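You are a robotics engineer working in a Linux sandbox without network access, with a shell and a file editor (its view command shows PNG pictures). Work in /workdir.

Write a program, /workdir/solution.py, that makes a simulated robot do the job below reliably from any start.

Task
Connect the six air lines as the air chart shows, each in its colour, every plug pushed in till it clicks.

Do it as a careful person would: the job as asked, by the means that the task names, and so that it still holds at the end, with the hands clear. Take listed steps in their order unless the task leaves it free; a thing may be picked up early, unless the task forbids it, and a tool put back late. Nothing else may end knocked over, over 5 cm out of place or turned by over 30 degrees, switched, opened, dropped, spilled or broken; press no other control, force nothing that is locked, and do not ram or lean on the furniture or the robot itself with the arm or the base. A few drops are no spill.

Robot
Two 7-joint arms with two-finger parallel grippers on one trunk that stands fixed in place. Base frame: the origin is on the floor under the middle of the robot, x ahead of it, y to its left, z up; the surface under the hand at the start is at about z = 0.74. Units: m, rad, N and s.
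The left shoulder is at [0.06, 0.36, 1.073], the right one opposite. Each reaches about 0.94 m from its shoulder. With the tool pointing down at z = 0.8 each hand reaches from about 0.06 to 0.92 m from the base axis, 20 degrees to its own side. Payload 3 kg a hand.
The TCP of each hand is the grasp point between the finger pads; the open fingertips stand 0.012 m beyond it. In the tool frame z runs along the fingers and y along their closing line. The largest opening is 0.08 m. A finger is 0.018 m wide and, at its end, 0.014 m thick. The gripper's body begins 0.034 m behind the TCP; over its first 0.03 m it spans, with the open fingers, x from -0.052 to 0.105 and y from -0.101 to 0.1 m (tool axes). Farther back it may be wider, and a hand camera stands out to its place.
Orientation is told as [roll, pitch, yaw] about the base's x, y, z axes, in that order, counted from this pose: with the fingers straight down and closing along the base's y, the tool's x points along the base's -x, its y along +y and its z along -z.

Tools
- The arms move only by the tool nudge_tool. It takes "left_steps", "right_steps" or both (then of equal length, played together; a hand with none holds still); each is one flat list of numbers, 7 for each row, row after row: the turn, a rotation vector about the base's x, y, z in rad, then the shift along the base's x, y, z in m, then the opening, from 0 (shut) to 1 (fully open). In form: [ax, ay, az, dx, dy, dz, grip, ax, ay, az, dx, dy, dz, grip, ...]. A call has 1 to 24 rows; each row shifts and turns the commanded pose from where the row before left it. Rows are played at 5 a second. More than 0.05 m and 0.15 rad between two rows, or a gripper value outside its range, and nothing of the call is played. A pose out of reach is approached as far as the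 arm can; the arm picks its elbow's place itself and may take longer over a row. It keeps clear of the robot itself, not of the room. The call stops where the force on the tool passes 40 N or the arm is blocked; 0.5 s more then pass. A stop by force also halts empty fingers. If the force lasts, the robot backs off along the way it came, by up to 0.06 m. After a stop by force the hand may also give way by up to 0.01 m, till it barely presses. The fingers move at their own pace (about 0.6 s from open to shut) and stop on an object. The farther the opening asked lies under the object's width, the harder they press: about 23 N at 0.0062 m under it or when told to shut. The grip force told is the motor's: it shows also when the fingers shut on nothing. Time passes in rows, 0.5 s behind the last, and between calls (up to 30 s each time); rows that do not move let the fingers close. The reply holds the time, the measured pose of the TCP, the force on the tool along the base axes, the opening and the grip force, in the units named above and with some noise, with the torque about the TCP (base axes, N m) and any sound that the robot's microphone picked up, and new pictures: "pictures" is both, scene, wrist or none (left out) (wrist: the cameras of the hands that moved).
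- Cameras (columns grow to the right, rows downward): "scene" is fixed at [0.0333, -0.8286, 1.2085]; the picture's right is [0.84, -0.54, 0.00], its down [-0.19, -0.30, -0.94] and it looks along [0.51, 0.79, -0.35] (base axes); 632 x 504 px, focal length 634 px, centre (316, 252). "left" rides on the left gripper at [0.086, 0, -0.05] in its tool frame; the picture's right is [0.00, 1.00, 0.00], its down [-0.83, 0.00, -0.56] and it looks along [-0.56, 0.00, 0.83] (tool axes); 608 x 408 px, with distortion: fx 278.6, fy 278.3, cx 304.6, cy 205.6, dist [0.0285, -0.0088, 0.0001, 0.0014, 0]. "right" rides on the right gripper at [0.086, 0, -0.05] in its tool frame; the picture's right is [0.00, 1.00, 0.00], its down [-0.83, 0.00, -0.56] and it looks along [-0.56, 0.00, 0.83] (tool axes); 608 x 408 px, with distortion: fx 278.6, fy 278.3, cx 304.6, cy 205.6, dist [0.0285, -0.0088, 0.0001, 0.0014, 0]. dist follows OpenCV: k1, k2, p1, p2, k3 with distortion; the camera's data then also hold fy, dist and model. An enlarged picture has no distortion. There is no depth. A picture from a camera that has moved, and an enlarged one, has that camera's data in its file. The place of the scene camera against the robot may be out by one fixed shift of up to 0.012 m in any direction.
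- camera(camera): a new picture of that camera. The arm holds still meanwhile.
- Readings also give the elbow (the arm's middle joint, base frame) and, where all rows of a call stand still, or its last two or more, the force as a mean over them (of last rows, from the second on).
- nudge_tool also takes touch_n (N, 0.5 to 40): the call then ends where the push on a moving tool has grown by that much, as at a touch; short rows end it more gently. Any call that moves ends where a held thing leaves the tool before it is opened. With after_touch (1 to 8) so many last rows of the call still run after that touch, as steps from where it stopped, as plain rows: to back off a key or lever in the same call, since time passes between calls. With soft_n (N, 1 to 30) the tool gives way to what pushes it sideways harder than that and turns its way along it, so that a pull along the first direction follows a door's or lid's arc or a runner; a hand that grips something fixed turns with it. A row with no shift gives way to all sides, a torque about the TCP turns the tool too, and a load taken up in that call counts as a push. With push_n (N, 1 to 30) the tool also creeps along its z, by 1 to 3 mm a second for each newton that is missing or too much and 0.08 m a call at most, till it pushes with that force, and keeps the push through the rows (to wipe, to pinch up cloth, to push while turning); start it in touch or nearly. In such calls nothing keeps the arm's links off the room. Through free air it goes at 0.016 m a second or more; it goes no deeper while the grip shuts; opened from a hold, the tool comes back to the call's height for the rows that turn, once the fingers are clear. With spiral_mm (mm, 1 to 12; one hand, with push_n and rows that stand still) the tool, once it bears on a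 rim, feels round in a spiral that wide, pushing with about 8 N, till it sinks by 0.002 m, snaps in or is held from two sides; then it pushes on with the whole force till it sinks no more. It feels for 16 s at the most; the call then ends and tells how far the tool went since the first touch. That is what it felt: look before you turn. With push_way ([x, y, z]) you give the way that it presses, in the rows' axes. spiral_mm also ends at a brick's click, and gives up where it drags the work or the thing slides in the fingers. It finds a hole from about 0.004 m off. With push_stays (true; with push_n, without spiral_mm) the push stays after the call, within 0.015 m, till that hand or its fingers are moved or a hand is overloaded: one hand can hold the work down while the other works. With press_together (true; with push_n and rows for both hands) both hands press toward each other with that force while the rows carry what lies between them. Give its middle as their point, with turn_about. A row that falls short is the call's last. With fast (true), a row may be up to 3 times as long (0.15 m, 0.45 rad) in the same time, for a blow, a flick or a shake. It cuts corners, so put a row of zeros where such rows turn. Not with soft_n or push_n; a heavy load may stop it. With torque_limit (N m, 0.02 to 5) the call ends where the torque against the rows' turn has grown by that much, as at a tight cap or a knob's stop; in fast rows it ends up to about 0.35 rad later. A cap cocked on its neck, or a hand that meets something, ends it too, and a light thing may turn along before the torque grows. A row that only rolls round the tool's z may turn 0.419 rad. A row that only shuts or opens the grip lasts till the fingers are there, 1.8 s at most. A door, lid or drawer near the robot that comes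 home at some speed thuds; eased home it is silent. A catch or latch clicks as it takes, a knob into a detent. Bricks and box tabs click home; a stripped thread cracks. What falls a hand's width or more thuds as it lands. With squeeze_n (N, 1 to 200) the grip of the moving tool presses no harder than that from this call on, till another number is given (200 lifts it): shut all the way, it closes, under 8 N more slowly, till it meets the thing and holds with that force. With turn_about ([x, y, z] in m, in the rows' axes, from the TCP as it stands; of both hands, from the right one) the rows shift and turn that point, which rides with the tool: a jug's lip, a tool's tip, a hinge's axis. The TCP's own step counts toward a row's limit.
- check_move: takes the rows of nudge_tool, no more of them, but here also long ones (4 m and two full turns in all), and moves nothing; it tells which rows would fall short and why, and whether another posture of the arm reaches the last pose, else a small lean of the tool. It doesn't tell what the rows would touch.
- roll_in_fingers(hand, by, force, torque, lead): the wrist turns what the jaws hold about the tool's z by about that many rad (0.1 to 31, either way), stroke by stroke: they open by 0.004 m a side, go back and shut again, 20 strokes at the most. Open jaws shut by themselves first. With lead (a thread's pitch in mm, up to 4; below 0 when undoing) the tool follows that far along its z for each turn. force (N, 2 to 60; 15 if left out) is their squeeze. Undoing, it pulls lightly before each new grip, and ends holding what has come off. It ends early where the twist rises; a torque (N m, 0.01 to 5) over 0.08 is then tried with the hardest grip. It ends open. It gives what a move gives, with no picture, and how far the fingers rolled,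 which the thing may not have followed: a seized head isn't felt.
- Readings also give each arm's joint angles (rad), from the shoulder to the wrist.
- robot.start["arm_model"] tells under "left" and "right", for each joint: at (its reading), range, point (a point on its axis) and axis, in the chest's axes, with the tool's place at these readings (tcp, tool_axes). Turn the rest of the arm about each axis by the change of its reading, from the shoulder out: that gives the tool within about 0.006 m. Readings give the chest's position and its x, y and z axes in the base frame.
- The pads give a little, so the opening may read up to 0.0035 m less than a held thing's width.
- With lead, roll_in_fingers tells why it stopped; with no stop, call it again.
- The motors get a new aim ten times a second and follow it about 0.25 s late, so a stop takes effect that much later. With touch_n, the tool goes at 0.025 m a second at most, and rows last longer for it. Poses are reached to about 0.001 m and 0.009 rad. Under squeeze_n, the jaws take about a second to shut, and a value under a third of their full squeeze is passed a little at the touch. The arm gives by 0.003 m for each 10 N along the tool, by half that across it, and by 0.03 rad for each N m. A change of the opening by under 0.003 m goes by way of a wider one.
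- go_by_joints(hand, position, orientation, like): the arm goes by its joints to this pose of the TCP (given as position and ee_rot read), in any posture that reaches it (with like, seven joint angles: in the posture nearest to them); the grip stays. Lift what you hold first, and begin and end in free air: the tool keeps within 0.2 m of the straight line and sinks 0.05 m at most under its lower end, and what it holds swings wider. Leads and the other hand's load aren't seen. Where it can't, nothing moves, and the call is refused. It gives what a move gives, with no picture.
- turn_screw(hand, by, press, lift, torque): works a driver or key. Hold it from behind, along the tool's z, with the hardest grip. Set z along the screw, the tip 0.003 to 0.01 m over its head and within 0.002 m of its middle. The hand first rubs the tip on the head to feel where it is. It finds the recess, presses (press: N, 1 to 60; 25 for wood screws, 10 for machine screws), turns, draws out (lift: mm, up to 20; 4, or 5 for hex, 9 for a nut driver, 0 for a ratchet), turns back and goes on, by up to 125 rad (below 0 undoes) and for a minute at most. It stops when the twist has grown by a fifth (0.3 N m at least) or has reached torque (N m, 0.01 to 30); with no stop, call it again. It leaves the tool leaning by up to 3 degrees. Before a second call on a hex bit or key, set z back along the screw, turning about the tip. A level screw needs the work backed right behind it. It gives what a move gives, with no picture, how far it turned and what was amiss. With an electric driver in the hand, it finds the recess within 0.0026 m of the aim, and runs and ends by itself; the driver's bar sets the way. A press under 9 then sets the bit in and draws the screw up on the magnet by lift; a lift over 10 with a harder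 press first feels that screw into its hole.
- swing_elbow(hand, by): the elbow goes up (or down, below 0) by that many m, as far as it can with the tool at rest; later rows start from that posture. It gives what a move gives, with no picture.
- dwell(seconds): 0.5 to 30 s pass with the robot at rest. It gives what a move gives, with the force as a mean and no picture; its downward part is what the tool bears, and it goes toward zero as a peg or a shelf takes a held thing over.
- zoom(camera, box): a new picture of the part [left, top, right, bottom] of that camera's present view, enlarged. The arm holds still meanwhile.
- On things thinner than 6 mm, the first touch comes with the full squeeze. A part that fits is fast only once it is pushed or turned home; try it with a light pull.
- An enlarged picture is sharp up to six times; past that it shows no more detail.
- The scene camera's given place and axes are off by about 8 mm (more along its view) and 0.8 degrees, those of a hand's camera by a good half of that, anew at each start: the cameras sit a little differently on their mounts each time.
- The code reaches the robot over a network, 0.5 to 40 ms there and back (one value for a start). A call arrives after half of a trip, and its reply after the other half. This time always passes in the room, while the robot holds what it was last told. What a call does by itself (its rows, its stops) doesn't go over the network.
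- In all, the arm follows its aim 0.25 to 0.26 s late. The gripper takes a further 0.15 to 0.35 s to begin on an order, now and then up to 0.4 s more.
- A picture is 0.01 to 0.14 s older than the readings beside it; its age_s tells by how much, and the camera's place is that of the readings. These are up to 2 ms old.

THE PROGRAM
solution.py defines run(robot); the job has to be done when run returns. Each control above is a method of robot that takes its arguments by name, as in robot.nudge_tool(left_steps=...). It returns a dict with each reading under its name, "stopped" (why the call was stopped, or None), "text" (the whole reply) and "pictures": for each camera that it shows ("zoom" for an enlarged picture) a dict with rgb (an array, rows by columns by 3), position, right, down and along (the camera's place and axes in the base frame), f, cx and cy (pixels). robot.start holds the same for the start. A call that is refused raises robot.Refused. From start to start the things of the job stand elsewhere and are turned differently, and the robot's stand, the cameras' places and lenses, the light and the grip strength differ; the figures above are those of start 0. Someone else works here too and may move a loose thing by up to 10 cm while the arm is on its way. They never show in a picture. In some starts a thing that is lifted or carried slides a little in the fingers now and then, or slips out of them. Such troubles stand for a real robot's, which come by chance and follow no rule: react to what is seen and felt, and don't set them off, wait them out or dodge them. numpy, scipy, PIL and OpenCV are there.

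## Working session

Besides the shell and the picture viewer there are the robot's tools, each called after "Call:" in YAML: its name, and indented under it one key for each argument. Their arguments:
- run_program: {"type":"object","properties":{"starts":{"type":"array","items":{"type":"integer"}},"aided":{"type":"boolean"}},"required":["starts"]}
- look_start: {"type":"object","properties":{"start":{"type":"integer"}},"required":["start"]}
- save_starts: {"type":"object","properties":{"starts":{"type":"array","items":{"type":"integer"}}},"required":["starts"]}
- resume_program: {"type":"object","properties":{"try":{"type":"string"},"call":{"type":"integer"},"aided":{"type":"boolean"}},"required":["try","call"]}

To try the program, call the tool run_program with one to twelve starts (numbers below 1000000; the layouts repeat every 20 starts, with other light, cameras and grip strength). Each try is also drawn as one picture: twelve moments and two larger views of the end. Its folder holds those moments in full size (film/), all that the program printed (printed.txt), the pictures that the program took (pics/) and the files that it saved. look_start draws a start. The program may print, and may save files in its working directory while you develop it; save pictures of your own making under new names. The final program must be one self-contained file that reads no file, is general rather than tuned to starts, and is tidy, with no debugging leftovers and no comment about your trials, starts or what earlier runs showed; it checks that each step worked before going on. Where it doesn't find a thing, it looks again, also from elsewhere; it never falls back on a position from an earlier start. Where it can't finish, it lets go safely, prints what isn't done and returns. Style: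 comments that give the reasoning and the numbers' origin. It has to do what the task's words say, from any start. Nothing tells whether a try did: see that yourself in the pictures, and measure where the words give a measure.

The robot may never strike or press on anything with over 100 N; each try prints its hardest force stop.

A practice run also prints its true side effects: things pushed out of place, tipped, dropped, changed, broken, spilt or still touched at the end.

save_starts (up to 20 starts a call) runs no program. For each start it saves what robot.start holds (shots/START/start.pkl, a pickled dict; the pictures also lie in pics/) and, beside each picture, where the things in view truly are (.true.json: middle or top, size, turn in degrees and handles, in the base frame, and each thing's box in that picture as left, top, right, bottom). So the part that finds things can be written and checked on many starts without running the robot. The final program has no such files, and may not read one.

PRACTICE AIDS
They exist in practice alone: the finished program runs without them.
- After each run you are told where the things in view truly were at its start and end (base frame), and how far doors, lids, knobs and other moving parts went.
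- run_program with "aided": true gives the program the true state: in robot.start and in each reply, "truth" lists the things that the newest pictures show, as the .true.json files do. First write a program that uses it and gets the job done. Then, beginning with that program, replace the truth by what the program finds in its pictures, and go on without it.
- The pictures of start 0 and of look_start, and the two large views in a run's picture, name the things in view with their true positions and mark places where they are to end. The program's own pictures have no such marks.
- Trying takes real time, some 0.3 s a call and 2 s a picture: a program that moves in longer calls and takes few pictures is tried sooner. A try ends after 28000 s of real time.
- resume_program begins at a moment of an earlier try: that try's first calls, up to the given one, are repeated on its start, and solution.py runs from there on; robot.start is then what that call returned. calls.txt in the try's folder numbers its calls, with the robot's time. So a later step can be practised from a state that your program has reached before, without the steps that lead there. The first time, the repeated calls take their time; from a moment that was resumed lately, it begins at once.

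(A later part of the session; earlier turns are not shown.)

View /workdir/v/scene0.png

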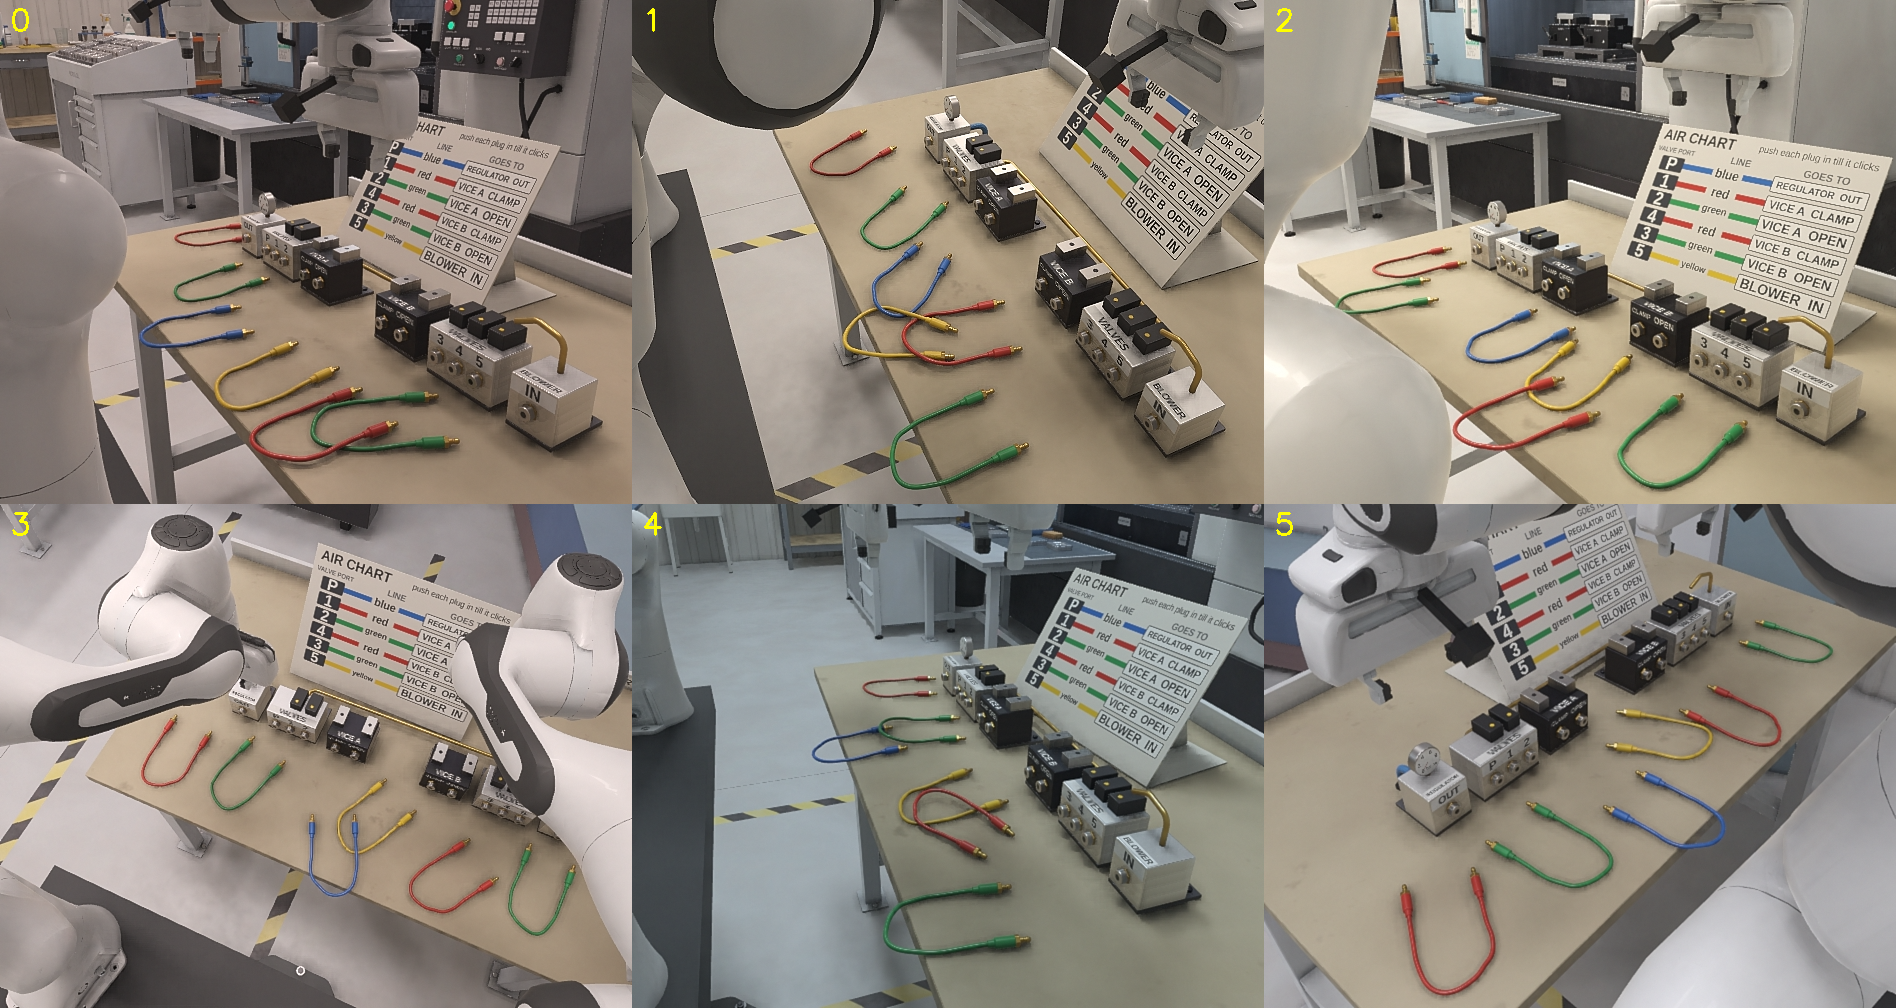

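View /workdir/v/scene1.png

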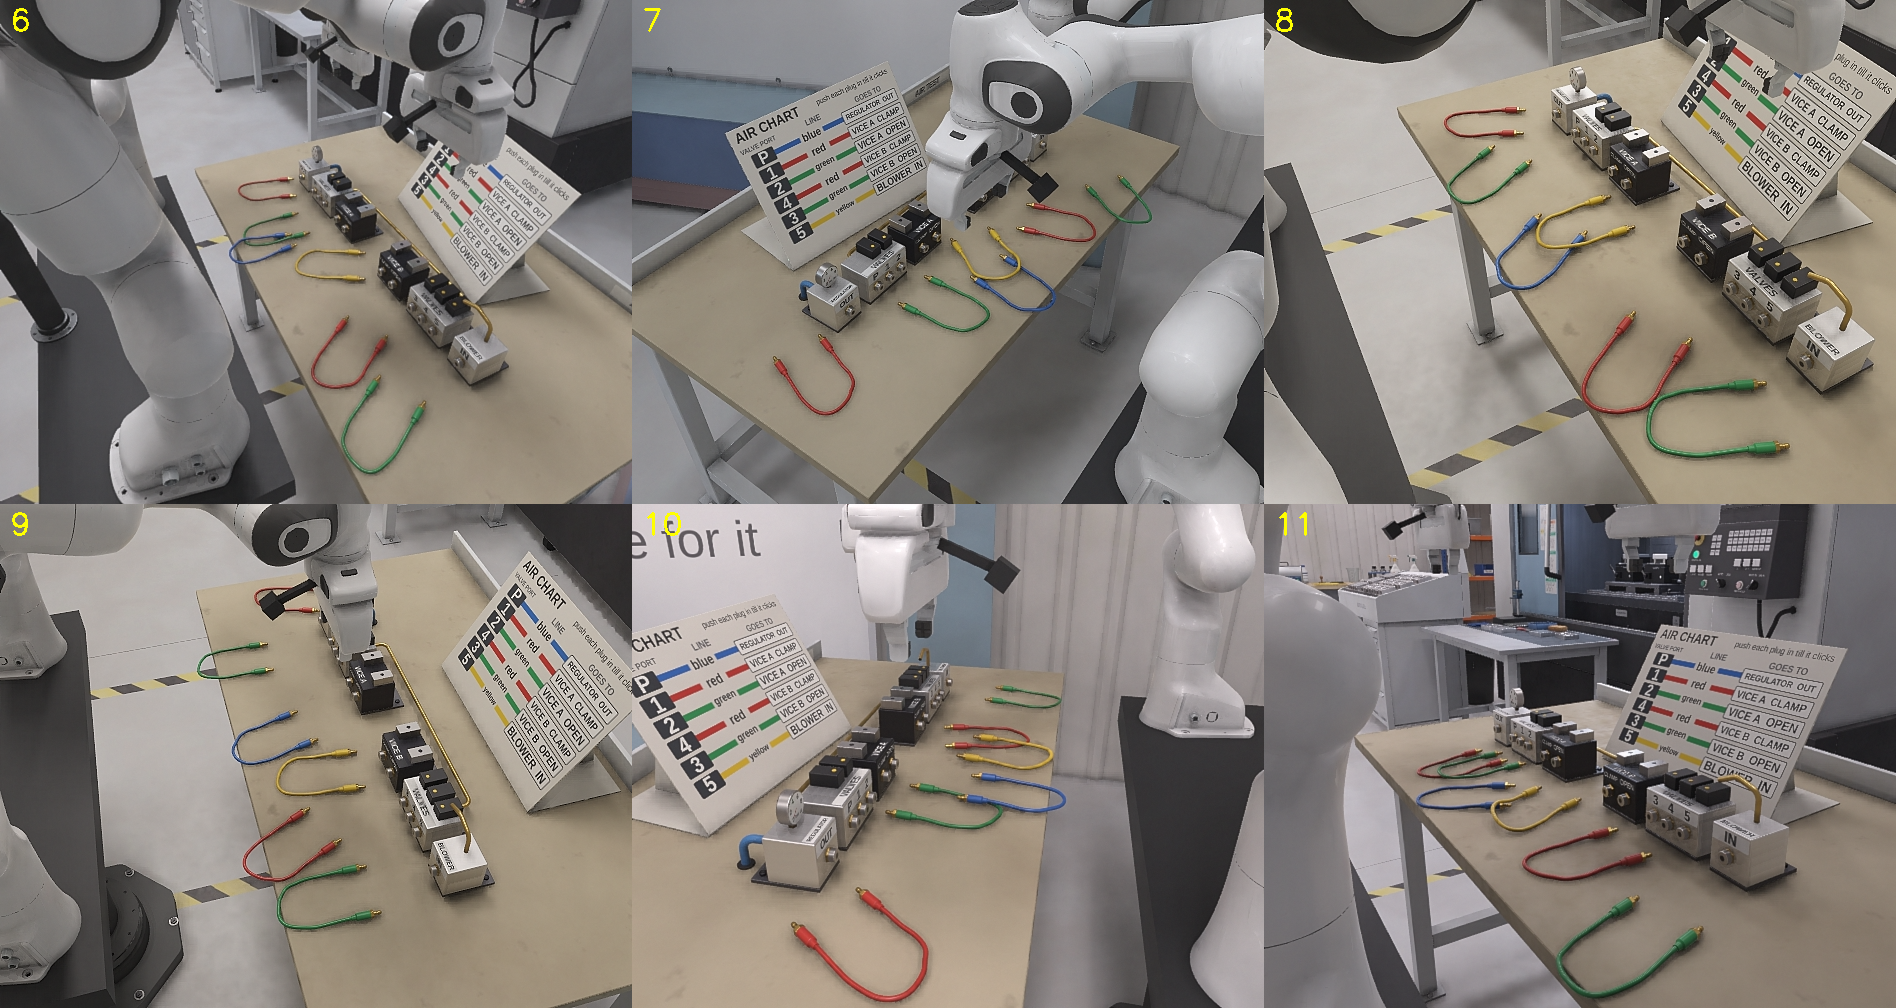

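View /workdir/v/scene2.png

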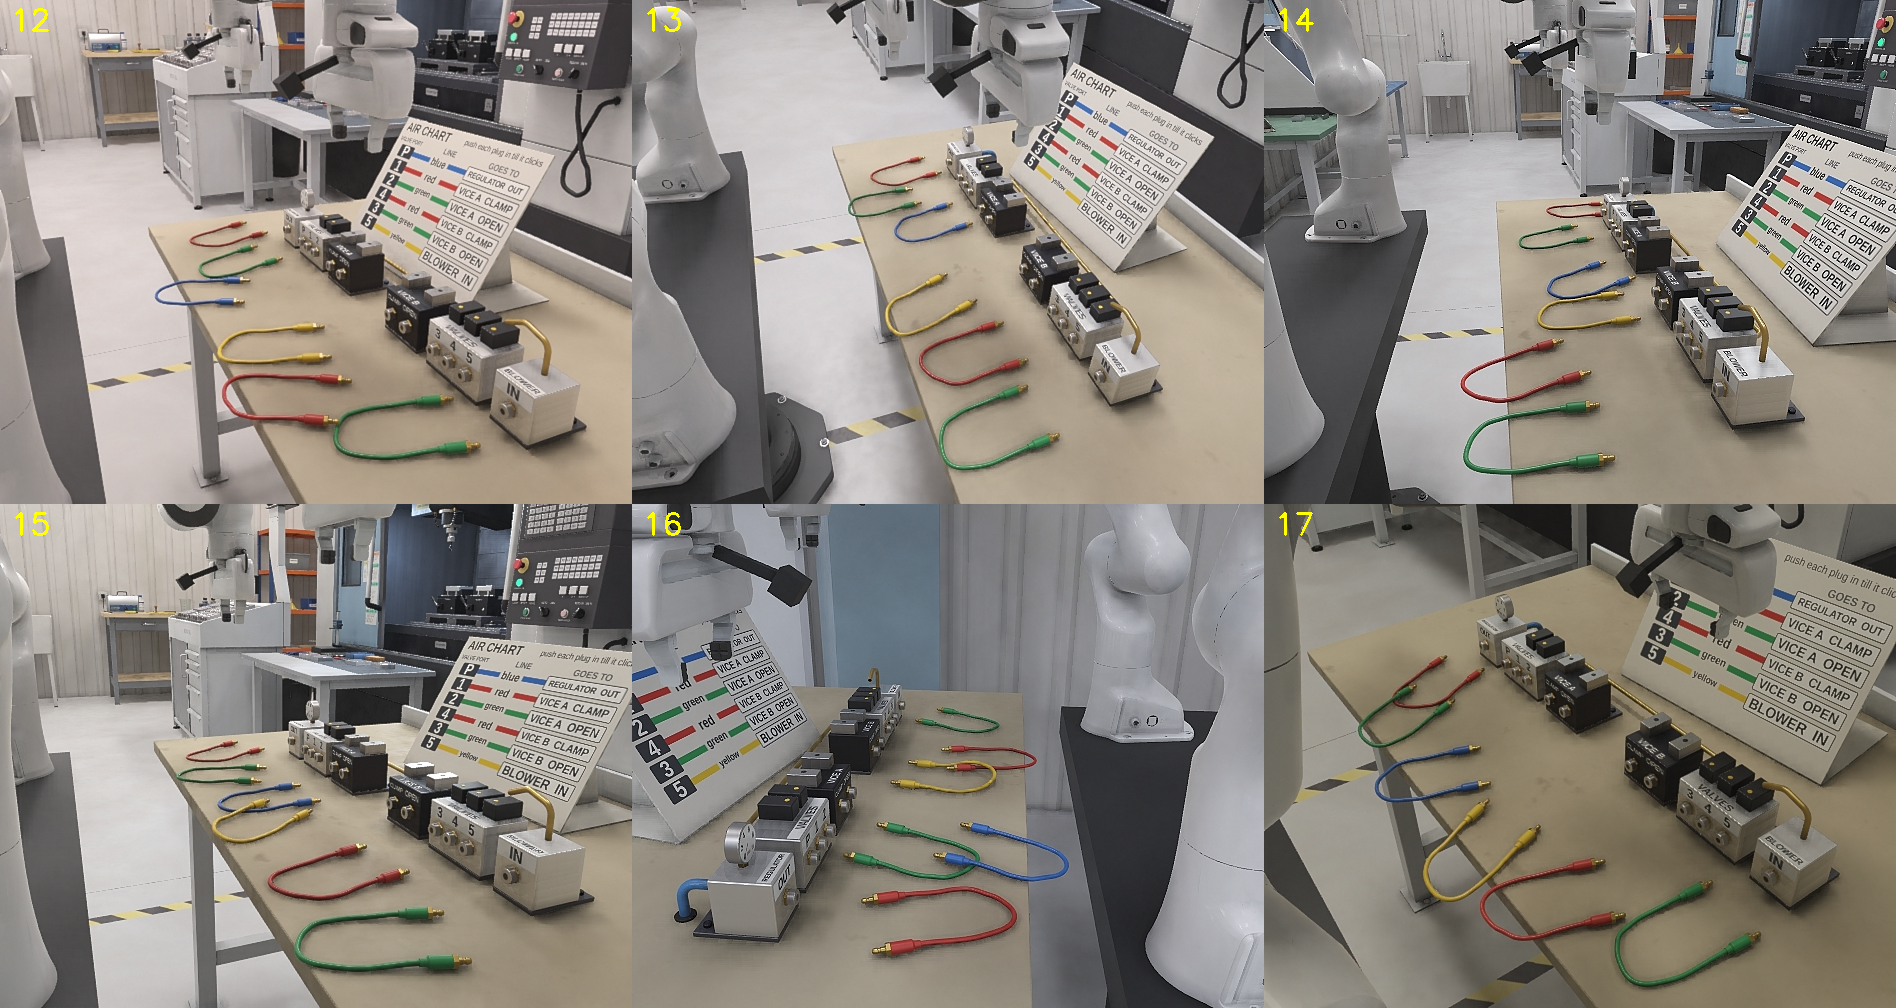

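```bash
cd /workdir; python -c "
import json,pickle,numpy as np
for s in range(20):
    d=pickle.load(open(f'shots/{s}/start.pkl','rb'))
    print('---',s,d['left_position'],d['left_ee_rot'],d['right_position'],d['right_ee_rot'],d['chest position'],d['arm_model']['left']['point'][0], {k:(v['rgb'].shape,v['f']) for k,v in d['pictures'].items()})
    seen=[]
    for c in ['scene','left','right']:
        for t in json.load(open(f'shots/{s}/pics/000_{c}.true.json'))['things']:
            key=(t['name'],tuple(t['centre']))
            if key in seen: continue
            seen.append(key)
            if 'line' in t['name']: print('  ',t['name'],t['centre'],t['top_z'])
            else: print('      ',t['name'],t['centre'],t.get('yaw'),t.get('tilt'))
" > v/truth.txt; grep -- '---' v/truth.txt; head -80 v/truth.txt | grep -v -- ---; grep -v -- --- v/truth.txt | awk '{print $1,$2,$3}' | sort | uniq -c
```

```text
--- 0 [0.472, 0.2297, 1.1344] [0.0, 0.0, 0.0] [0.4996, -0.1862, 1.0314] [0.0, 0.0, 0.0] [-0.0001, -0.0001, 1.0731] [0.06, 0.36, 0.0] {'scene': ((504, 632, 3), 634.1), 'right': ((408, 608, 3), 278.6), 'left': ((408, 608, 3), 278.6)}
--- 1 [0.4725, 0.3813, 1.0802] [0.0, 0.0, 0.0] [0.6639, -0.187, 1.1051] [0.0, 0.0, 0.0] [0.0001, -0.0, 1.073] [0.06, 0.36, 0.0] {'scene': ((504, 632, 3), 644.5), 'right': ((408, 608, 3), 278.6), 'left': ((408, 608, 3), 278.6)}
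--- 2 [0.3927, 0.3959, 1.0957] [0.0, 0.0, 0.0] [0.6893, -0.1108, 1.1077] [0.0, 0.0, 0.0] [-0.0001, -0.0, 1.073] [0.06, 0.36, 0.0] {'scene': ((504, 632, 3), 668.3), 'right': ((408, 608, 3), 278.6), 'left': ((408, 608, 3), 278.6)}
--- 3 [0.5181, 0.2562, 1.0779] [0.0, 0.0, 0.0] [0.6418, -0.1784, 1.0857] [0.0, 0.0, 0.0] [-0.0001, -0.0002, 1.073] [0.06, 0.36, 0.0] {'scene': ((504, 632, 3), 542.7), 'right': ((408, 608, 3), 278.6), 'left': ((408, 608, 3), 278.6)}
--- 4 [0.4861, 0.2213, 1.0582] [0.0, 0.0, 0.0] [0.5511, -0.2165, 1.137] [0.0, 0.0, 0.0] [0.0, 0.0001, 1.0731] [0.06, 0.36, 0.0] {'scene': ((504, 632, 3), 593.5), 'right': ((408, 608, 3), 278.6), 'left': ((408, 608, 3), 278.6)}
--- 5 [0.492, 0.3014, 1.0657] [0.0, 0.0, 0.0] [0.5089, -0.1877, 1.0395] [0.0, 0.0, 0.0] [-0.0, -0.0001, 1.0728] [0.06, 0.36, 0.0] {'scene': ((504, 632, 3), 660.5), 'right': ((408, 608, 3), 278.6), 'left': ((408, 608, 3), 278.6)}
--- 6 [0.6224, 0.2166, 1.0558] [0.0, 0.0, 0.0] [0.53, -0.2674, 1.1013] [0.0, 0.0, 0.0] [-0.0, -0.0, 1.073] [0.06, 0.36, 0.0] {'scene': ((504, 632, 3), 439.7), 'right': ((408, 608, 3), 278.6), 'left': ((408, 608, 3), 278.6)}
--- 7 [0.4038, 0.3578, 1.1104] [0.0, 0.0, 0.0] [0.5709, -0.1147, 1.0441] [0.0, 0.0, -0.001] [0.0001, 0.0002, 1.0731] [0.06, 0.36, 0.0] {'scene': ((504, 632, 3), 692.4), 'right': ((408, 608, 3), 278.6), 'left': ((408, 608, 3), 278.6)}
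--- 8 [0.4646, 0.372, 1.0878] [0.0, 0.0, 0.0] [0.6517, -0.1554, 1.1003] [0.0, 0.0, 0.0] [-0.0, -0.0001, 1.073] [0.06, 0.36, 0.0] {'scene': ((504, 632, 3), 630.1), 'right': ((408, 608, 3), 278.6), 'left': ((408, 608, 3), 278.6)}
--- 9 [0.616, 0.3144, 1.1281] [0.0, 0.0, 0.0] [0.6043, -0.2136, 1.1154] [0.0, 0.0, 0.0] [0.0001, -0.0, 1.073] [0.06, 0.36, 0.0] {'scene': ((504, 632, 3), 692.4), 'right': ((408, 608, 3), 278.6), 'left': ((408, 608, 3), 278.6)}
--- 10 [0.4521, 0.2768, 1.0569] [0.0, 0.0, 0.0] [0.6598, -0.1942, 1.059] [0.0, 0.0, 0.0] [-0.0001, -0.0002, 1.0729] [0.06, 0.36, 0.0] {'scene': ((504, 632, 3), 577.4), 'right': ((408, 608, 3), 278.6), 'left': ((408, 608, 3), 278.6)}
--- 11 [0.4581, 0.3374, 1.1188] [0.0, 0.0, 0.0] [0.5884, -0.1496, 1.1293] [0.0, 0.0, 0.0] [0.0, -0.0001, 1.073] [0.06, 0.36, 0.0] {'scene': ((504, 632, 3), 589.8), 'right': ((408, 608, 3), 278.6), 'left': ((408, 608, 3), 278.6)}
--- 12 [0.5329, 0.3246, 1.0784] [0.0, 0.0, 0.0] [0.5253, -0.2066, 1.0642] [0.0, 0.0, 0.0] [-0.0001, -0.0001, 1.0729] [0.06, 0.36, 0.0] {'scene': ((504, 632, 3), 587.9), 'right': ((408, 608, 3), 278.6), 'left': ((408, 608, 3), 278.6)}
--- 13 [0.5077, 0.1397, 1.091] [0.0, 0.0, 0.0] [0.5738, -0.2815, 1.1048] [0.0, 0.0, 0.0] [-0.0001, 0.0001, 1.0729] [0.06, 0.36, 0.0] {'scene': ((504, 632, 3), 513.2), 'right': ((408, 608, 3), 278.6), 'left': ((408, 608, 3), 278.6)}
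--- 14 [0.4976, 0.3368, 1.0773] [0.0, 0.0, 0.0] [0.5058, -0.1211, 1.0751] [0.0, 0.0, 0.0] [0.0001, -0.0001, 1.0729] [0.06, 0.36, 0.0] {'scene': ((504, 632, 3), 522.4), 'right': ((408, 608, 3), 278.6), 'left': ((408, 608, 3), 278.6)}
--- 15 [0.4863, 0.3169, 1.0381] [0.0, 0.0, 0.0] [0.5001, -0.1615, 1.1344] [0.0, 0.0, 0.0] [0.0, 0.0003, 1.0729] [0.06, 0.36, 0.0] {'scene': ((504, 632, 3), 596.5), 'right': ((408, 608, 3), 278.6), 'left': ((408, 608, 3), 278.6)}
--- 16 [0.5684, 0.3607, 1.0394] [0.0, 0.0, 0.0] [0.6066, -0.0781, 1.1205] [0.0, 0.0, 0.0] [0.0, -0.0002, 1.0729] [0.06, 0.36, 0.0] {'scene': ((504, 632, 3), 620.7), 'right': ((408, 608, 3), 278.6), 'left': ((408, 608, 3), 278.6)}
--- 17 [0.49, 0.407, 1.0555] [0.0, 0.0, 0.0] [0.6466, -0.14, 1.0303] [0.0, 0.0, 0.0] [-0.0001, 0.0001, 1.0731] [0.06, 0.36, 0.0] {'scene': ((504, 632, 3), 692.4), 'right': ((408, 608, 3), 278.6), 'left': ((408, 608, 3), 278.6)}
--- 18 [0.5935, 0.3108, 1.0329] [0.0, 0.0, 0.0] [0.4993, -0.1502, 1.0439] [0.0, 0.0, 0.0] [0.0001, 0.0001, 1.0729] [0.06, 0.36, 0.0] {'scene': ((504, 632, 3), 673.8), 'right': ((408, 608, 3), 278.6), 'left': ((408, 608, 3), 278.6)}
--- 19 [0.5103, 0.3267, 1.108] [0.0, 0.0, 0.0] [0.5506, -0.1352, 1.1049] [0.0, 0.0, 0.0] [-0.0001, -0.0002, 1.073] [0.06, 0.36, 0.0] {'scene': ((504, 632, 3), 608.3), 'right': ((408, 608, 3), 278.6), 'left': ((408, 608, 3), 278.6)}
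   blue air line [0.315, 0.012, 0.744] 0.747
       blue air plug [0.413, 0.034, 0.747] -104.0 90
       blue air plug [0.391, -0.053, 0.747] -104.0 90
   red air line [0.518, 0.391, 0.744] 0.747
       red air plug [0.617, 0.407, 0.747] -108.0 90
       red air plug [0.589, 0.321, 0.747] -107.0 90
   green air line [0.415, 0.139, 0.744] 0.747
       green air plug [0.499, 0.194, 0.747] -84.0 90
       green air plug [0.508, 0.104, 0.747] -84.0 90
   red air line [0.342, -0.308, 0.746] 0.749
       red air plug [0.435, -0.272, 0.747] -94.0 90
       red air plug [0.427, -0.353, 0.747] -90.0 86
   green air line [0.409, -0.326, 0.744] 0.747
       green air plug [0.509, -0.327, 0.747] -118.0 90
       green air plug [0.466, -0.407, 0.747] -117.0 90
   yellow air line [0.345, -0.184, 0.744] 0.747
   blue air line [0.42, 0.014, 0.748] 0.754
       blue air plug [0.473, 0.094, 0.747] -59.0 86
       blue air plug [0.508, 0.042, 0.747] -45.0 90
   red air line [0.437, 0.398, 0.744] 0.747
       red air plug [0.503, 0.473, 0.747] -68.0 90
       red air plug [0.537, 0.39, 0.747] -68.0 90
   green air line [0.458, 0.166, 0.744] 0.747
       green air plug [0.507, 0.25, 0.747] -55.0 90
       green air plug [0.56, 0.177, 0.747] -55.0 90
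   red air line [0.434, -0.097, 0.748] 0.753
       red air plug [0.531, -0.069, 0.747] -101.0 92
       red air plug [0.511, -0.158, 0.747] -101.0 90
   green air line [0.352, -0.258, 0.743] 0.747
       green air plug [0.44, -0.211, 0.747] -89.0 90
       green air plug [0.442, -0.301, 0.747] -89.0 90
   yellow air line [0.362, -0.051, 0.745] 0.751
   blue air line [0.513, 0.108, 0.744] 0.747
       blue air plug [0.599, 0.16, 0.747] -86.0 90
       blue air plug [0.606, 0.07, 0.747] -86.0 90
   red air line [0.545, 0.487, 0.744] 0.747
       red air plug [0.641, 0.513, 0.747] -102.0 90
       red air plug [0.623, 0.425, 0.747] -101.0 90
   green air line [0.43, 0.385, 0.744] 0.747
       green air plug [0.53, 0.398, 0.747] -110.0 90
       green air plug [0.499, 0.313, 0.747] -110.0 90
   red air line [0.403, -0.057, 0.743] 0.749
       red air plug [0.499, -0.028, 0.748] -100.0 89
       red air plug [0.483, -0.118, 0.747] -101.0 90
   green air line [0.509, -0.224, 0.744] 0.747
       green air plug [0.59, -0.165, 0.747] -81.0 90
       green air plug [0.604, -0.254, 0.747] -81.0 90
   yellow air line [0.513, -0.04, 0.744] 0.747
   blue air line [0.376, -0.017, 0.746] 0.75
       blue air plug [0.44, 0.059, 0.747] -67.0 90
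       blue air plug [0.475, -0.021, 0.747] -66.0 86
   red air line [0.439, 0.401, 0.744] 0.747
       red air plug [0.53, 0.441, 0.747] -93.0 90
       red air plug [0.526, 0.351, 0.747] -93.0 90
   green air line [0.455, 0.246, 0.744] 0.747
       green air plug [0.554, 0.263, 0.747] -107.0 90
       green air plug [0.527, 0.177, 0.747] -107.0 90
   red air line [0.423, -0.216, 0.744] 0.747
       red air plug [0.522, -0.231, 0.747] -126.0 90
       red air plug [0.47, -0.305, 0.747] -126.0 90
   green air line [0.465, -0.396, 0.744] 0.747
       green air plug [0.559, -0.359, 0.747] -96.0 90
       green air plug [0.55, -0.449, 0.747] -96.0 90
   yellow air line [0.475, -0.034, 0.744] 0.747
   blue air line [0.392, 0.096, 0.743] 0.747
       blue air plug [0.479, 0.147, 0.747] -86.0 90
       blue air plug [0.484, 0.057, 0.747] -86.0 90
   red air line [0.538, 0.354, 0.744] 0.747
       red air plug [0.636, 0.373, 0.747] -106.0 90
       red air plug [0.612, 0.287, 0.747] -106.0 90
   green air line [0.522, 0.129, 0.75] 0.756
       green air plug [0.618, 0.154, 0.747] -102.0 90
       green air plug [0.599, 0.066, 0.747] -102.0 90
   red air line [0.505, -0.162, 0.751] 0.755
       red air plug [0.576, -0.222, 0.748] -158.0 83
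     20 blue air line
     40 blue air plug
     40 green air line
     80 green air plug
     40 red air line
     80 red air plug
     20 yellow air line
```

```bash
cd /workdir; python -c "
import cv2,numpy as np
ims=[]
for s in [1,4,7,10,18,19]:
  for c in ['left','right']:
    im=cv2.imread(f'shots/{s}/pics/000_{c}.png'); cv2.putText(im,str(s),(10,30),0,1,(0,255,255),2); ims.append(cv2.resize(im,(608,408)))
cv2.imwrite(f'v/w.png',np.vstack([np.hstack(ims[i:i+3]) for i in range(0,12,3)]))
"
```

```text
(no output)
```

View /workdir/v/w.png

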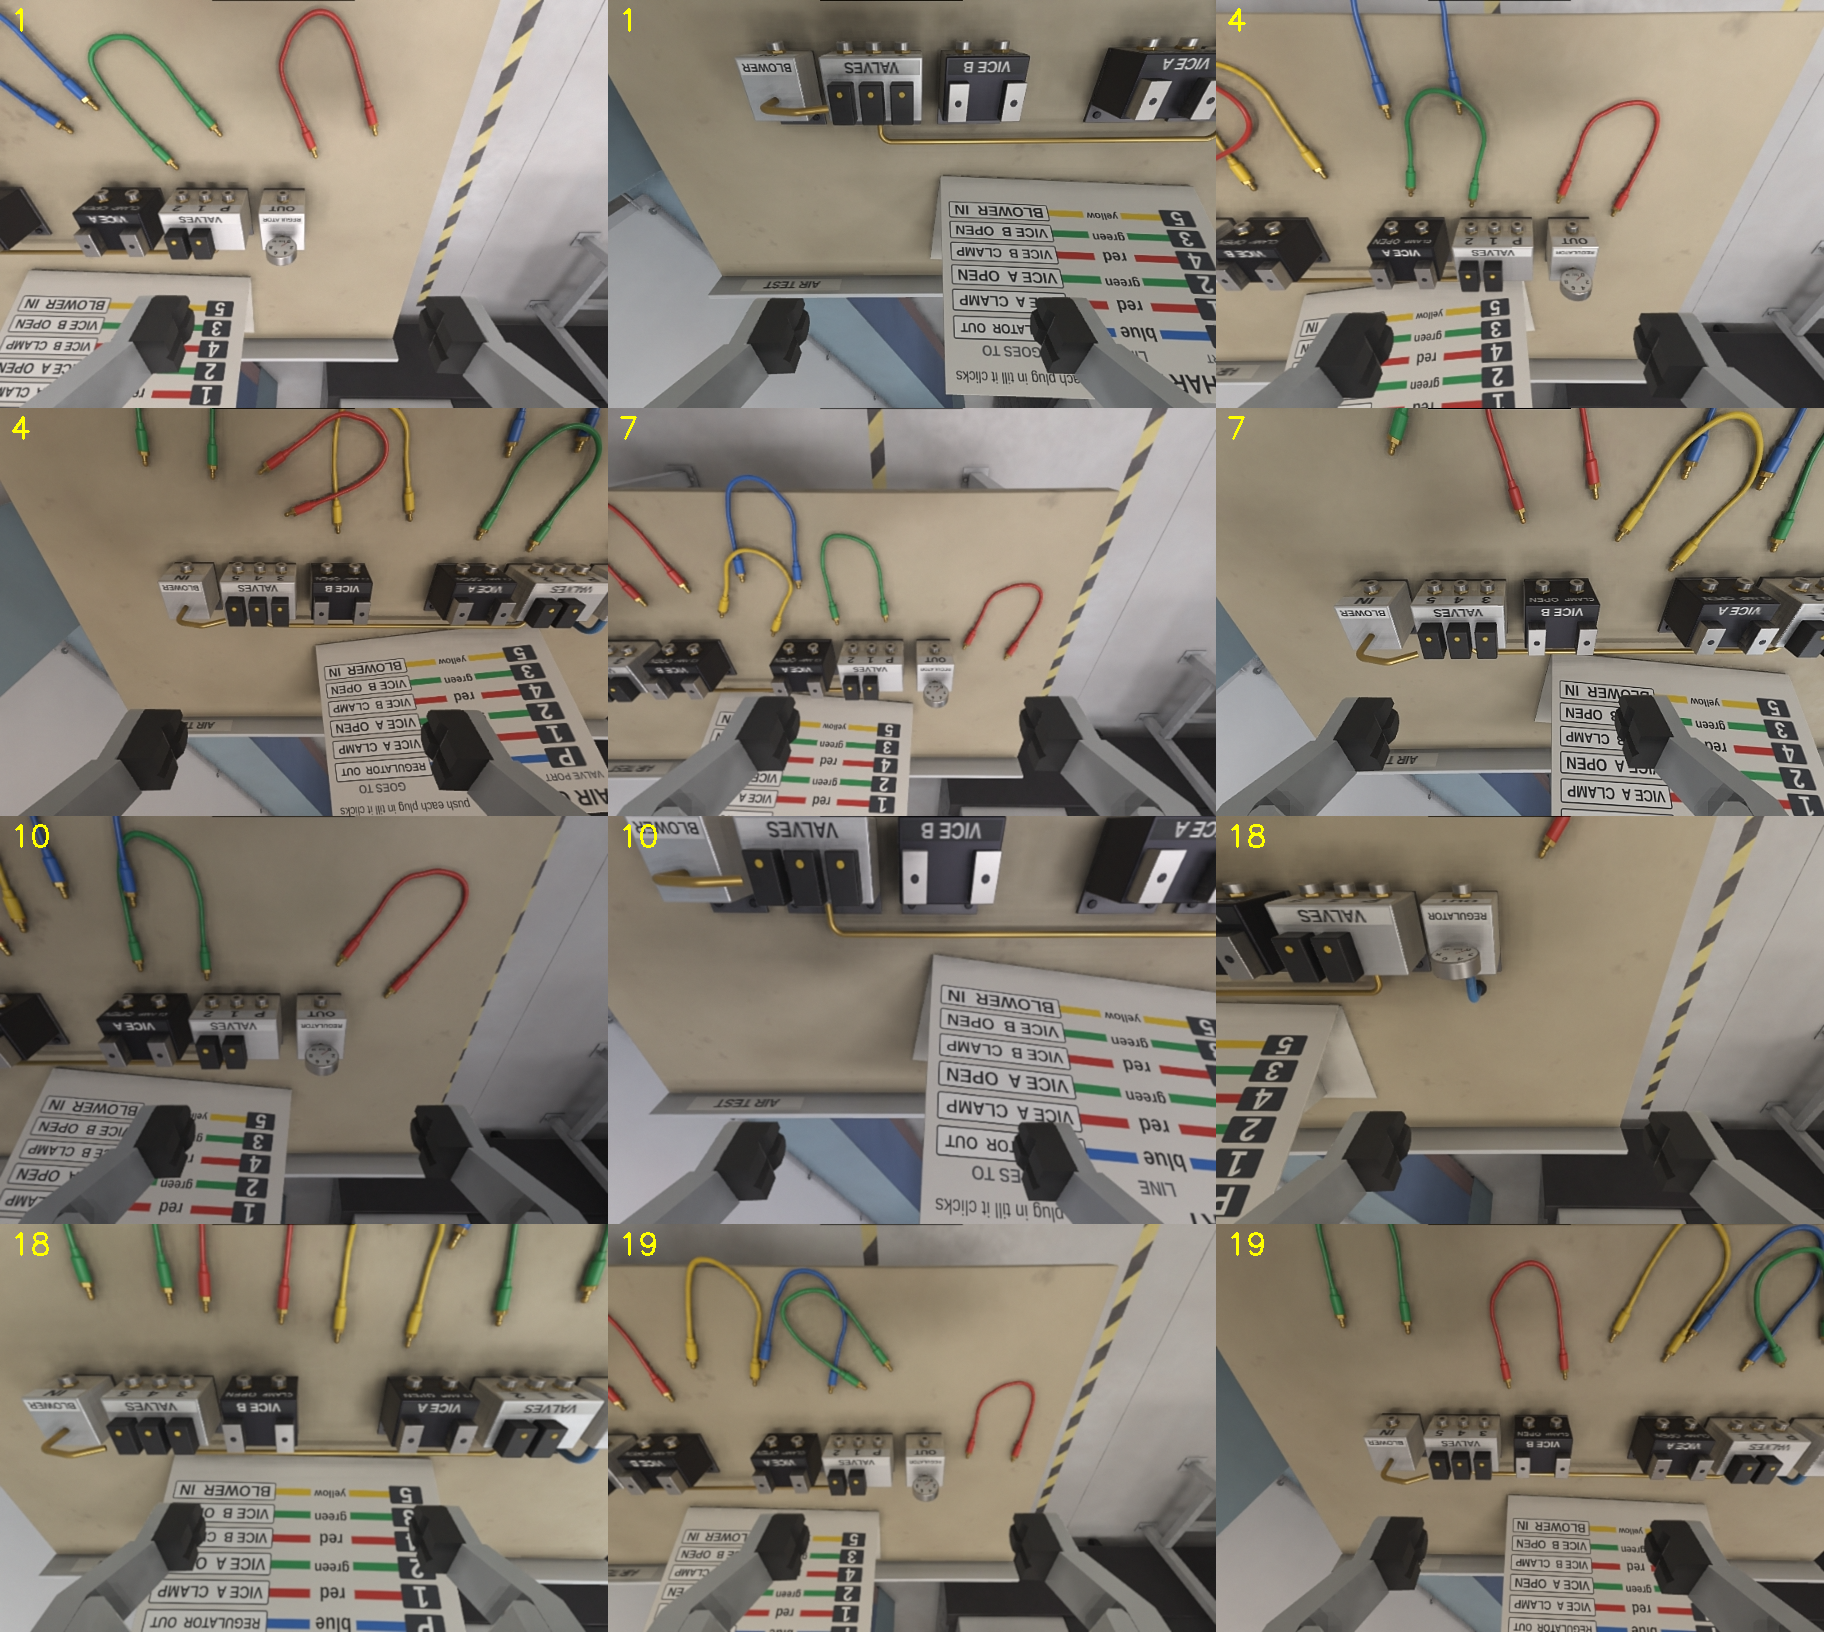

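```bash
cd /workdir; mkdir -p dev; cat > dev/base0.py <<'EOF'
import numpy as np, cv2, pickle, time
from scipy.spatial.transform import Rotation as Rot
R0=np.diag([-1.,1.,-1.])
class Arm:
    def __init__(s,robot,side):
        s.r=robot; s.side=side; s.last=robot.start; s.grip=min(1,robot.start[side+'_width']/0.08)
    @property
    def p(s): return np.array(s.last[s.side+'_position'])
    @property
    def R(s): return Rot.from_euler('xyz',s.last[s.side+'_ee_rot'])
    def nudge(s,rows,**kw):
        s.last=s.r.nudge_tool(**{s.side+'_steps':[float(v) for r in rows for v in r]},**kw)
        return s.last
    def go(s,p,rpy=(0,0,0),grip=None,step=0.04,**kw):
        if grip is not None: s.grip=grip
        d=np.array(p)-s.p; w=(Rot.from_euler('xyz',rpy)*s.R.inv()).as_rotvec()
        n=int(max(1,np.ceil(np.linalg.norm(d)/step),np.ceil(np.linalg.norm(w)/0.14)))
        while n>24:
            s.nudge([[*(w/n),*(d/n),s.grip]]*24); d=d*(n-24)/n; w=w*(n-24)/n; n-=24
        return s.nudge([[*(w/n),*(d/n),s.grip]]*n,**kw)
    def show(s,tag=''):
        l=s.last; h=s.side
        print(tag,'t',l['time_s'],'p',l[h+'_position'],'r',l[h+'_ee_rot'],'F',l[h+'_contact_force'],'T',l[h+'_ft_torque'],'w',l[h+'_width'],l[h+'_gripper_force'],'stop',l['stopped'],{k:v for k,v in l.items() if 'sound' in k or 'hear' in k})
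EOF
cat dev/base0.py > solution.py; cat >> solution.py <<'EOF'
def run(robot):
    R=Arm(robot,'right'); L=Arm(robot,'left')
    out=[]
    def keep(r):
        out.append(r)
    keep(R.go([0.40,-0.2,1.1],pictures='wrist')); R.show(); print(R.last['text']); print(R.last.keys())
    keep(R.go([0.54,-0.33,0.87],pictures='wrist')); R.show()
    z=robot.zoom(camera='right',box=[204,200,404,334]); keep(z); print(z['text']); print({k:(v if k!='rgb' else v.shape) for k,v in z['pictures']['zoom'].items()})
    keep(R.go([0.54,-0.18,0.87],pictures='wrist')); R.show()
    keep(R.go([0.50,-0.26,0.85],(0,-0.5,0),pictures='wrist')); R.show()
    z=robot.zoom(camera='right',box=[104,30,504,300]); keep(z)
    keep(R.go([0.50,-0.36,0.95],pictures='none')); R.show()
    keep(L.go([0.54,0.18,0.87],pictures='wrist')); L.show()
    keep(L.go([0.54,0.04,0.87],pictures='wrist')); L.show()
    keep(L.go([0.50,0.11,0.85],(0,-0.5,0),pictures='wrist')); L.show()
    z=robot.zoom(camera='left',box=[104,30,504,300]); keep(z)
    keep(L.go([0.51,0.194,0.80],(0,0,0.1),pictures='both')); L.show()
    z=robot.zoom(camera='left',box=[204,100,404,234]); keep(z)
    keep(L.go([0.51,0.194,0.90],(0,0,0.1)))
    pickle.dump(out,open('out.pkl','wb'))
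EOF
```

```text
(no output)
```

Call:
run_program:
  starts: [0]
  aided: true

```text
start 0: the program ran to its end; ended at 16 s after 14 calls; force stops 0; side effects: none; picture: runs/002_start0/film.png
truly, at the start (base frame, m): blue air line middle [0.315, 0.012, 0.744]; blue air plug middle [0.413, 0.034, 0.747], turned -104.0 degrees; blue air plug middle [0.391, -0.053, 0.747], turned -104.0 degrees; red air line middle [0.518, 0.391, 0.744]; red air plug middle [0.617, 0.407, 0.747], turned -108.0 degrees; red air plug middle [0.589, 0.321, 0.747], turned -107.0 degrees; green air line middle [0.415, 0.139, 0.744]; green air plug middle [0.499, 0.194, 0.747], turned -84.0 degrees; green air plug middle [0.508, 0.104, 0.747], turned -84.0 degrees; red air line middle [0.342, -0.308, 0.746]; red air plug middle [0.435, -0.272, 0.747], turned -94.0 degrees; red air plug middle [0.427, -0.353, 0.747], turned -90.0 degrees; green air line middle [0.409, -0.326, 0.744]; green air plug middle [0.509, -0.327, 0.747], turned -118.0 degrees; green air plug middle [0.466, -0.407, 0.747], turned -117.0 degrees; yellow air line middle [0.345, -0.184, 0.744]
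truly, at the end (base frame, m): blue air line middle [0.315, 0.012, 0.744]; blue air plug middle [0.413, 0.034, 0.747], turned -104.0 degrees; blue air plug middle [0.391, -0.053, 0.747], turned -104.0 degrees; red air line middle [0.518, 0.391, 0.744]; red air plug middle [0.617, 0.407, 0.747], turned -108.0 degrees; red air plug middle [0.589, 0.321, 0.747], turned -107.0 degrees; green air line middle [0.415, 0.139, 0.744]; green air plug middle [0.499, 0.194, 0.747], turned -84.0 degrees; green air plug middle [0.508, 0.104, 0.747], turned -84.0 degrees; red air line middle [0.342, -0.308, 0.746]; red air plug middle [0.435, -0.272, 0.747], turned -94.0 degrees; red air plug middle [0.427, -0.353, 0.747], turned -90.0 degrees; green air line middle [0.409, -0.326, 0.744]; green air plug middle [0.509, -0.327, 0.747], turned -118.0 degrees; green air plug middle [0.466, -0.407, 0.747], turned -117.0 degrees; yellow air line middle [0.345, -0.184, 0.744]
8, 1.1341]
left_ee_rot: [0.0, 0.0, 0.0]
left_contact_force: [0.1, -0.8, 0.0]
left_ft_torque: [0.0, -0.01, 0.01]
left_width: 0.0801
left_gripper_force: 0.1
left_joint angles: [0.143, -0.396, 0.145, 2.316, 0.059, 1.22, 0.255]
left_elbow: [0.0135, 0.3573, 1.3946]
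right_position: [0.3997, -0.1989, 1.0993]
right_ee_rot: [0.0, -0.003, 0.0]
right_contact_force: [-0.2, 0.0, -0.7]
right_ft_torque: [0.0, 0.02, 0.0]
right_width: 0.0799
right_gripper_force: 0.0
right_joint angles: [0.314, -0.564, 0.115, 2.543, 0.066, 1.157, 0.384]
right_elbow: [-0.0389, -0.3835, 1.3813]
right joints allow a turn about the tool's z of: [2.618, -5.061]
chest position: [0.0001, -0.0, 1.0731]
chest axes: [[1.0, 0.0, -0.0002], [0.0, 1.0, -0.0001], [0.0002, 0.0001, 1.0]]
dict_keys(['stopped', 'text', 'time_s', 'left_position', 'left_ee_rot', 'left_contact_force', 'left_ft_torque', 'left_width', 'left_gripper_force', 'left_joint angles', 'left_elbow', 'right_position', 'right_ee_rot', 'right_contact_force', 'right_ft_torque', 'right_width', 'right_gripper_force', 'right_joint angles', 'right_elbow', "right joints allow a turn about the tool's z of", 'chest position', 'chest axes', 'truth', 'pictures'])
 t 3.5 p [0.5396, -0.3308, 0.8713] r [0.002, 0.004, 0.002] F [0.5, 0.9, 0.6] T [-0.02, -0.02, -0.01] w 0.0799 0.1 stop None {}
3.05 times; it has an f, cx and cy of its own
{'position': array([ 0.4533, -0.3315,  0.9213]), 'right': array([-0.0017,  1.    ,  0.0011]), 'down': array([8.287e-01, 7.000e-04, 5.596e-01]), 'along': array([ 0.5596,  0.0019, -0.8287]), 'f': 849.6, 'cx': 306.2, 'cy': 18.4, 'age_s': 0.022, 'rgb': (410, 608, 3)}
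 t 4.8 p [0.5404, -0.1806, 0.8693] r [-0.004, 0.0, -0.002] F [-0.2, -0.8, 0.2] T [-0.03, -0.02, 0.02] w 0.0799 0.1 stop None {}
 t 6.6 p [0.4993, -0.2598, 0.8501] r [0.009, -0.501, 0.0] F [0.4, -0.3, 0.0] T [0.0, 0.0, -0.02] w 0.0799 0.0 stop None {}
 t 8.8 p [0.5008, -0.3601, 0.9496] r [-0.007, -0.002, 0.006] F [0.4, -0.1, 0.3] T [0.0, 0.01, 0.0] w 0.0799 0.0 stop None {}
 t 10.7 p [0.5395, 0.1793, 0.87] r [0.002, 0.002, 0.0] F [0.4, 0.0, 0.0] T [0.02, -0.01, 0.01] w 0.0801 0.0 stop None {}
 t 12.0 p [0.5408, 0.0406, 0.87] r [0.003, 0.0, 0.002] F [-0.6, 0.1, 0.5] T [-0.04, -0.02, -0.02] w 0.0801 0.1 stop None {}
 t 13.6 p [0.4986, 0.1098, 0.8497] r [-0.002, -0.501, 0.0] F [-0.4, 0.8, 0.5] T [-0.02, -0.03, -0.01] w 0.0801 0.0 stop None {}
 t 15.1 p [0.5106, 0.1945, 0.8002] r [-0.003, -0.002, 0.095] F [-0.2, -0.2, 0.2] T [0.04, 0.0, -0.02] w 0.0801 0.1 stop None {}
```

```bash
cd /workdir; ls -R runs/002_start0 | head -70; cat runs/002_start0/calls.txt | cut -c1-200; python -c "
import pickle,cv2,numpy as np,glob
f=glob.glob('runs/002_start0/**/out.pkl',recursive=True)[0]
o=pickle.load(open(f,'rb'))
ims=[cv2.resize(p['rgb'][:,:,::-1],(608,408)) for r in o for k,p in r['pictures'].items()]
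print(len(ims))
while len(ims)%3: ims.append(ims[0]*0)
cv2.imwrite('v/w.png',np.vstack([np.hstack(ims[i:i+3]) for i in range(0,len(ims),3)]))
"
```

```text
runs/002_start0:
calls.txt
film
film.png
out.pkl
pics
printed.txt
solution.py

runs/002_start0/film:
00_0s.png
01_0s.png
02_7s.png
03_7s.png
04_7s.png
05_12s.png
06_12s.png
07_15s.png
08_15s.png
09_15s.png
10_16s.png
11_16s.png

runs/002_start0/pics:
000_left.json
000_left.png
000_right.json
000_right.png
000_scene.json
000_scene.png
001_right.json
001_right.png
002_right.json
002_right.png
003_zoom.json
003_zoom.png
004_right.json
004_right.png
005_right.json
005_right.png
007_zoom.json
007_zoom.png
009_left.json
009_left.png
010_left.json
010_left.png
012_left.json
012_left.png
013_zoom.json
013_zoom.png
014_left.json
014_left.png
014_scene.json
014_scene.png
015_zoom.json
015_zoom.png
1 1.4 s nudge_tool
2 3.5 s nudge_tool
3 3.5 s zoom
4 4.8 s nudge_tool
5 6.6 s nudge_tool
6 6.6 s zoom
7 8.8 s nudge_tool
8 10.7 s nudge_tool
9 12.0 s nudge_tool
10 13.6 s nudge_tool
11 13.7 s zoom
12 15.1 s nudge_tool
13 15.1 s zoom
14 16.2 s nudge_tool
13
```

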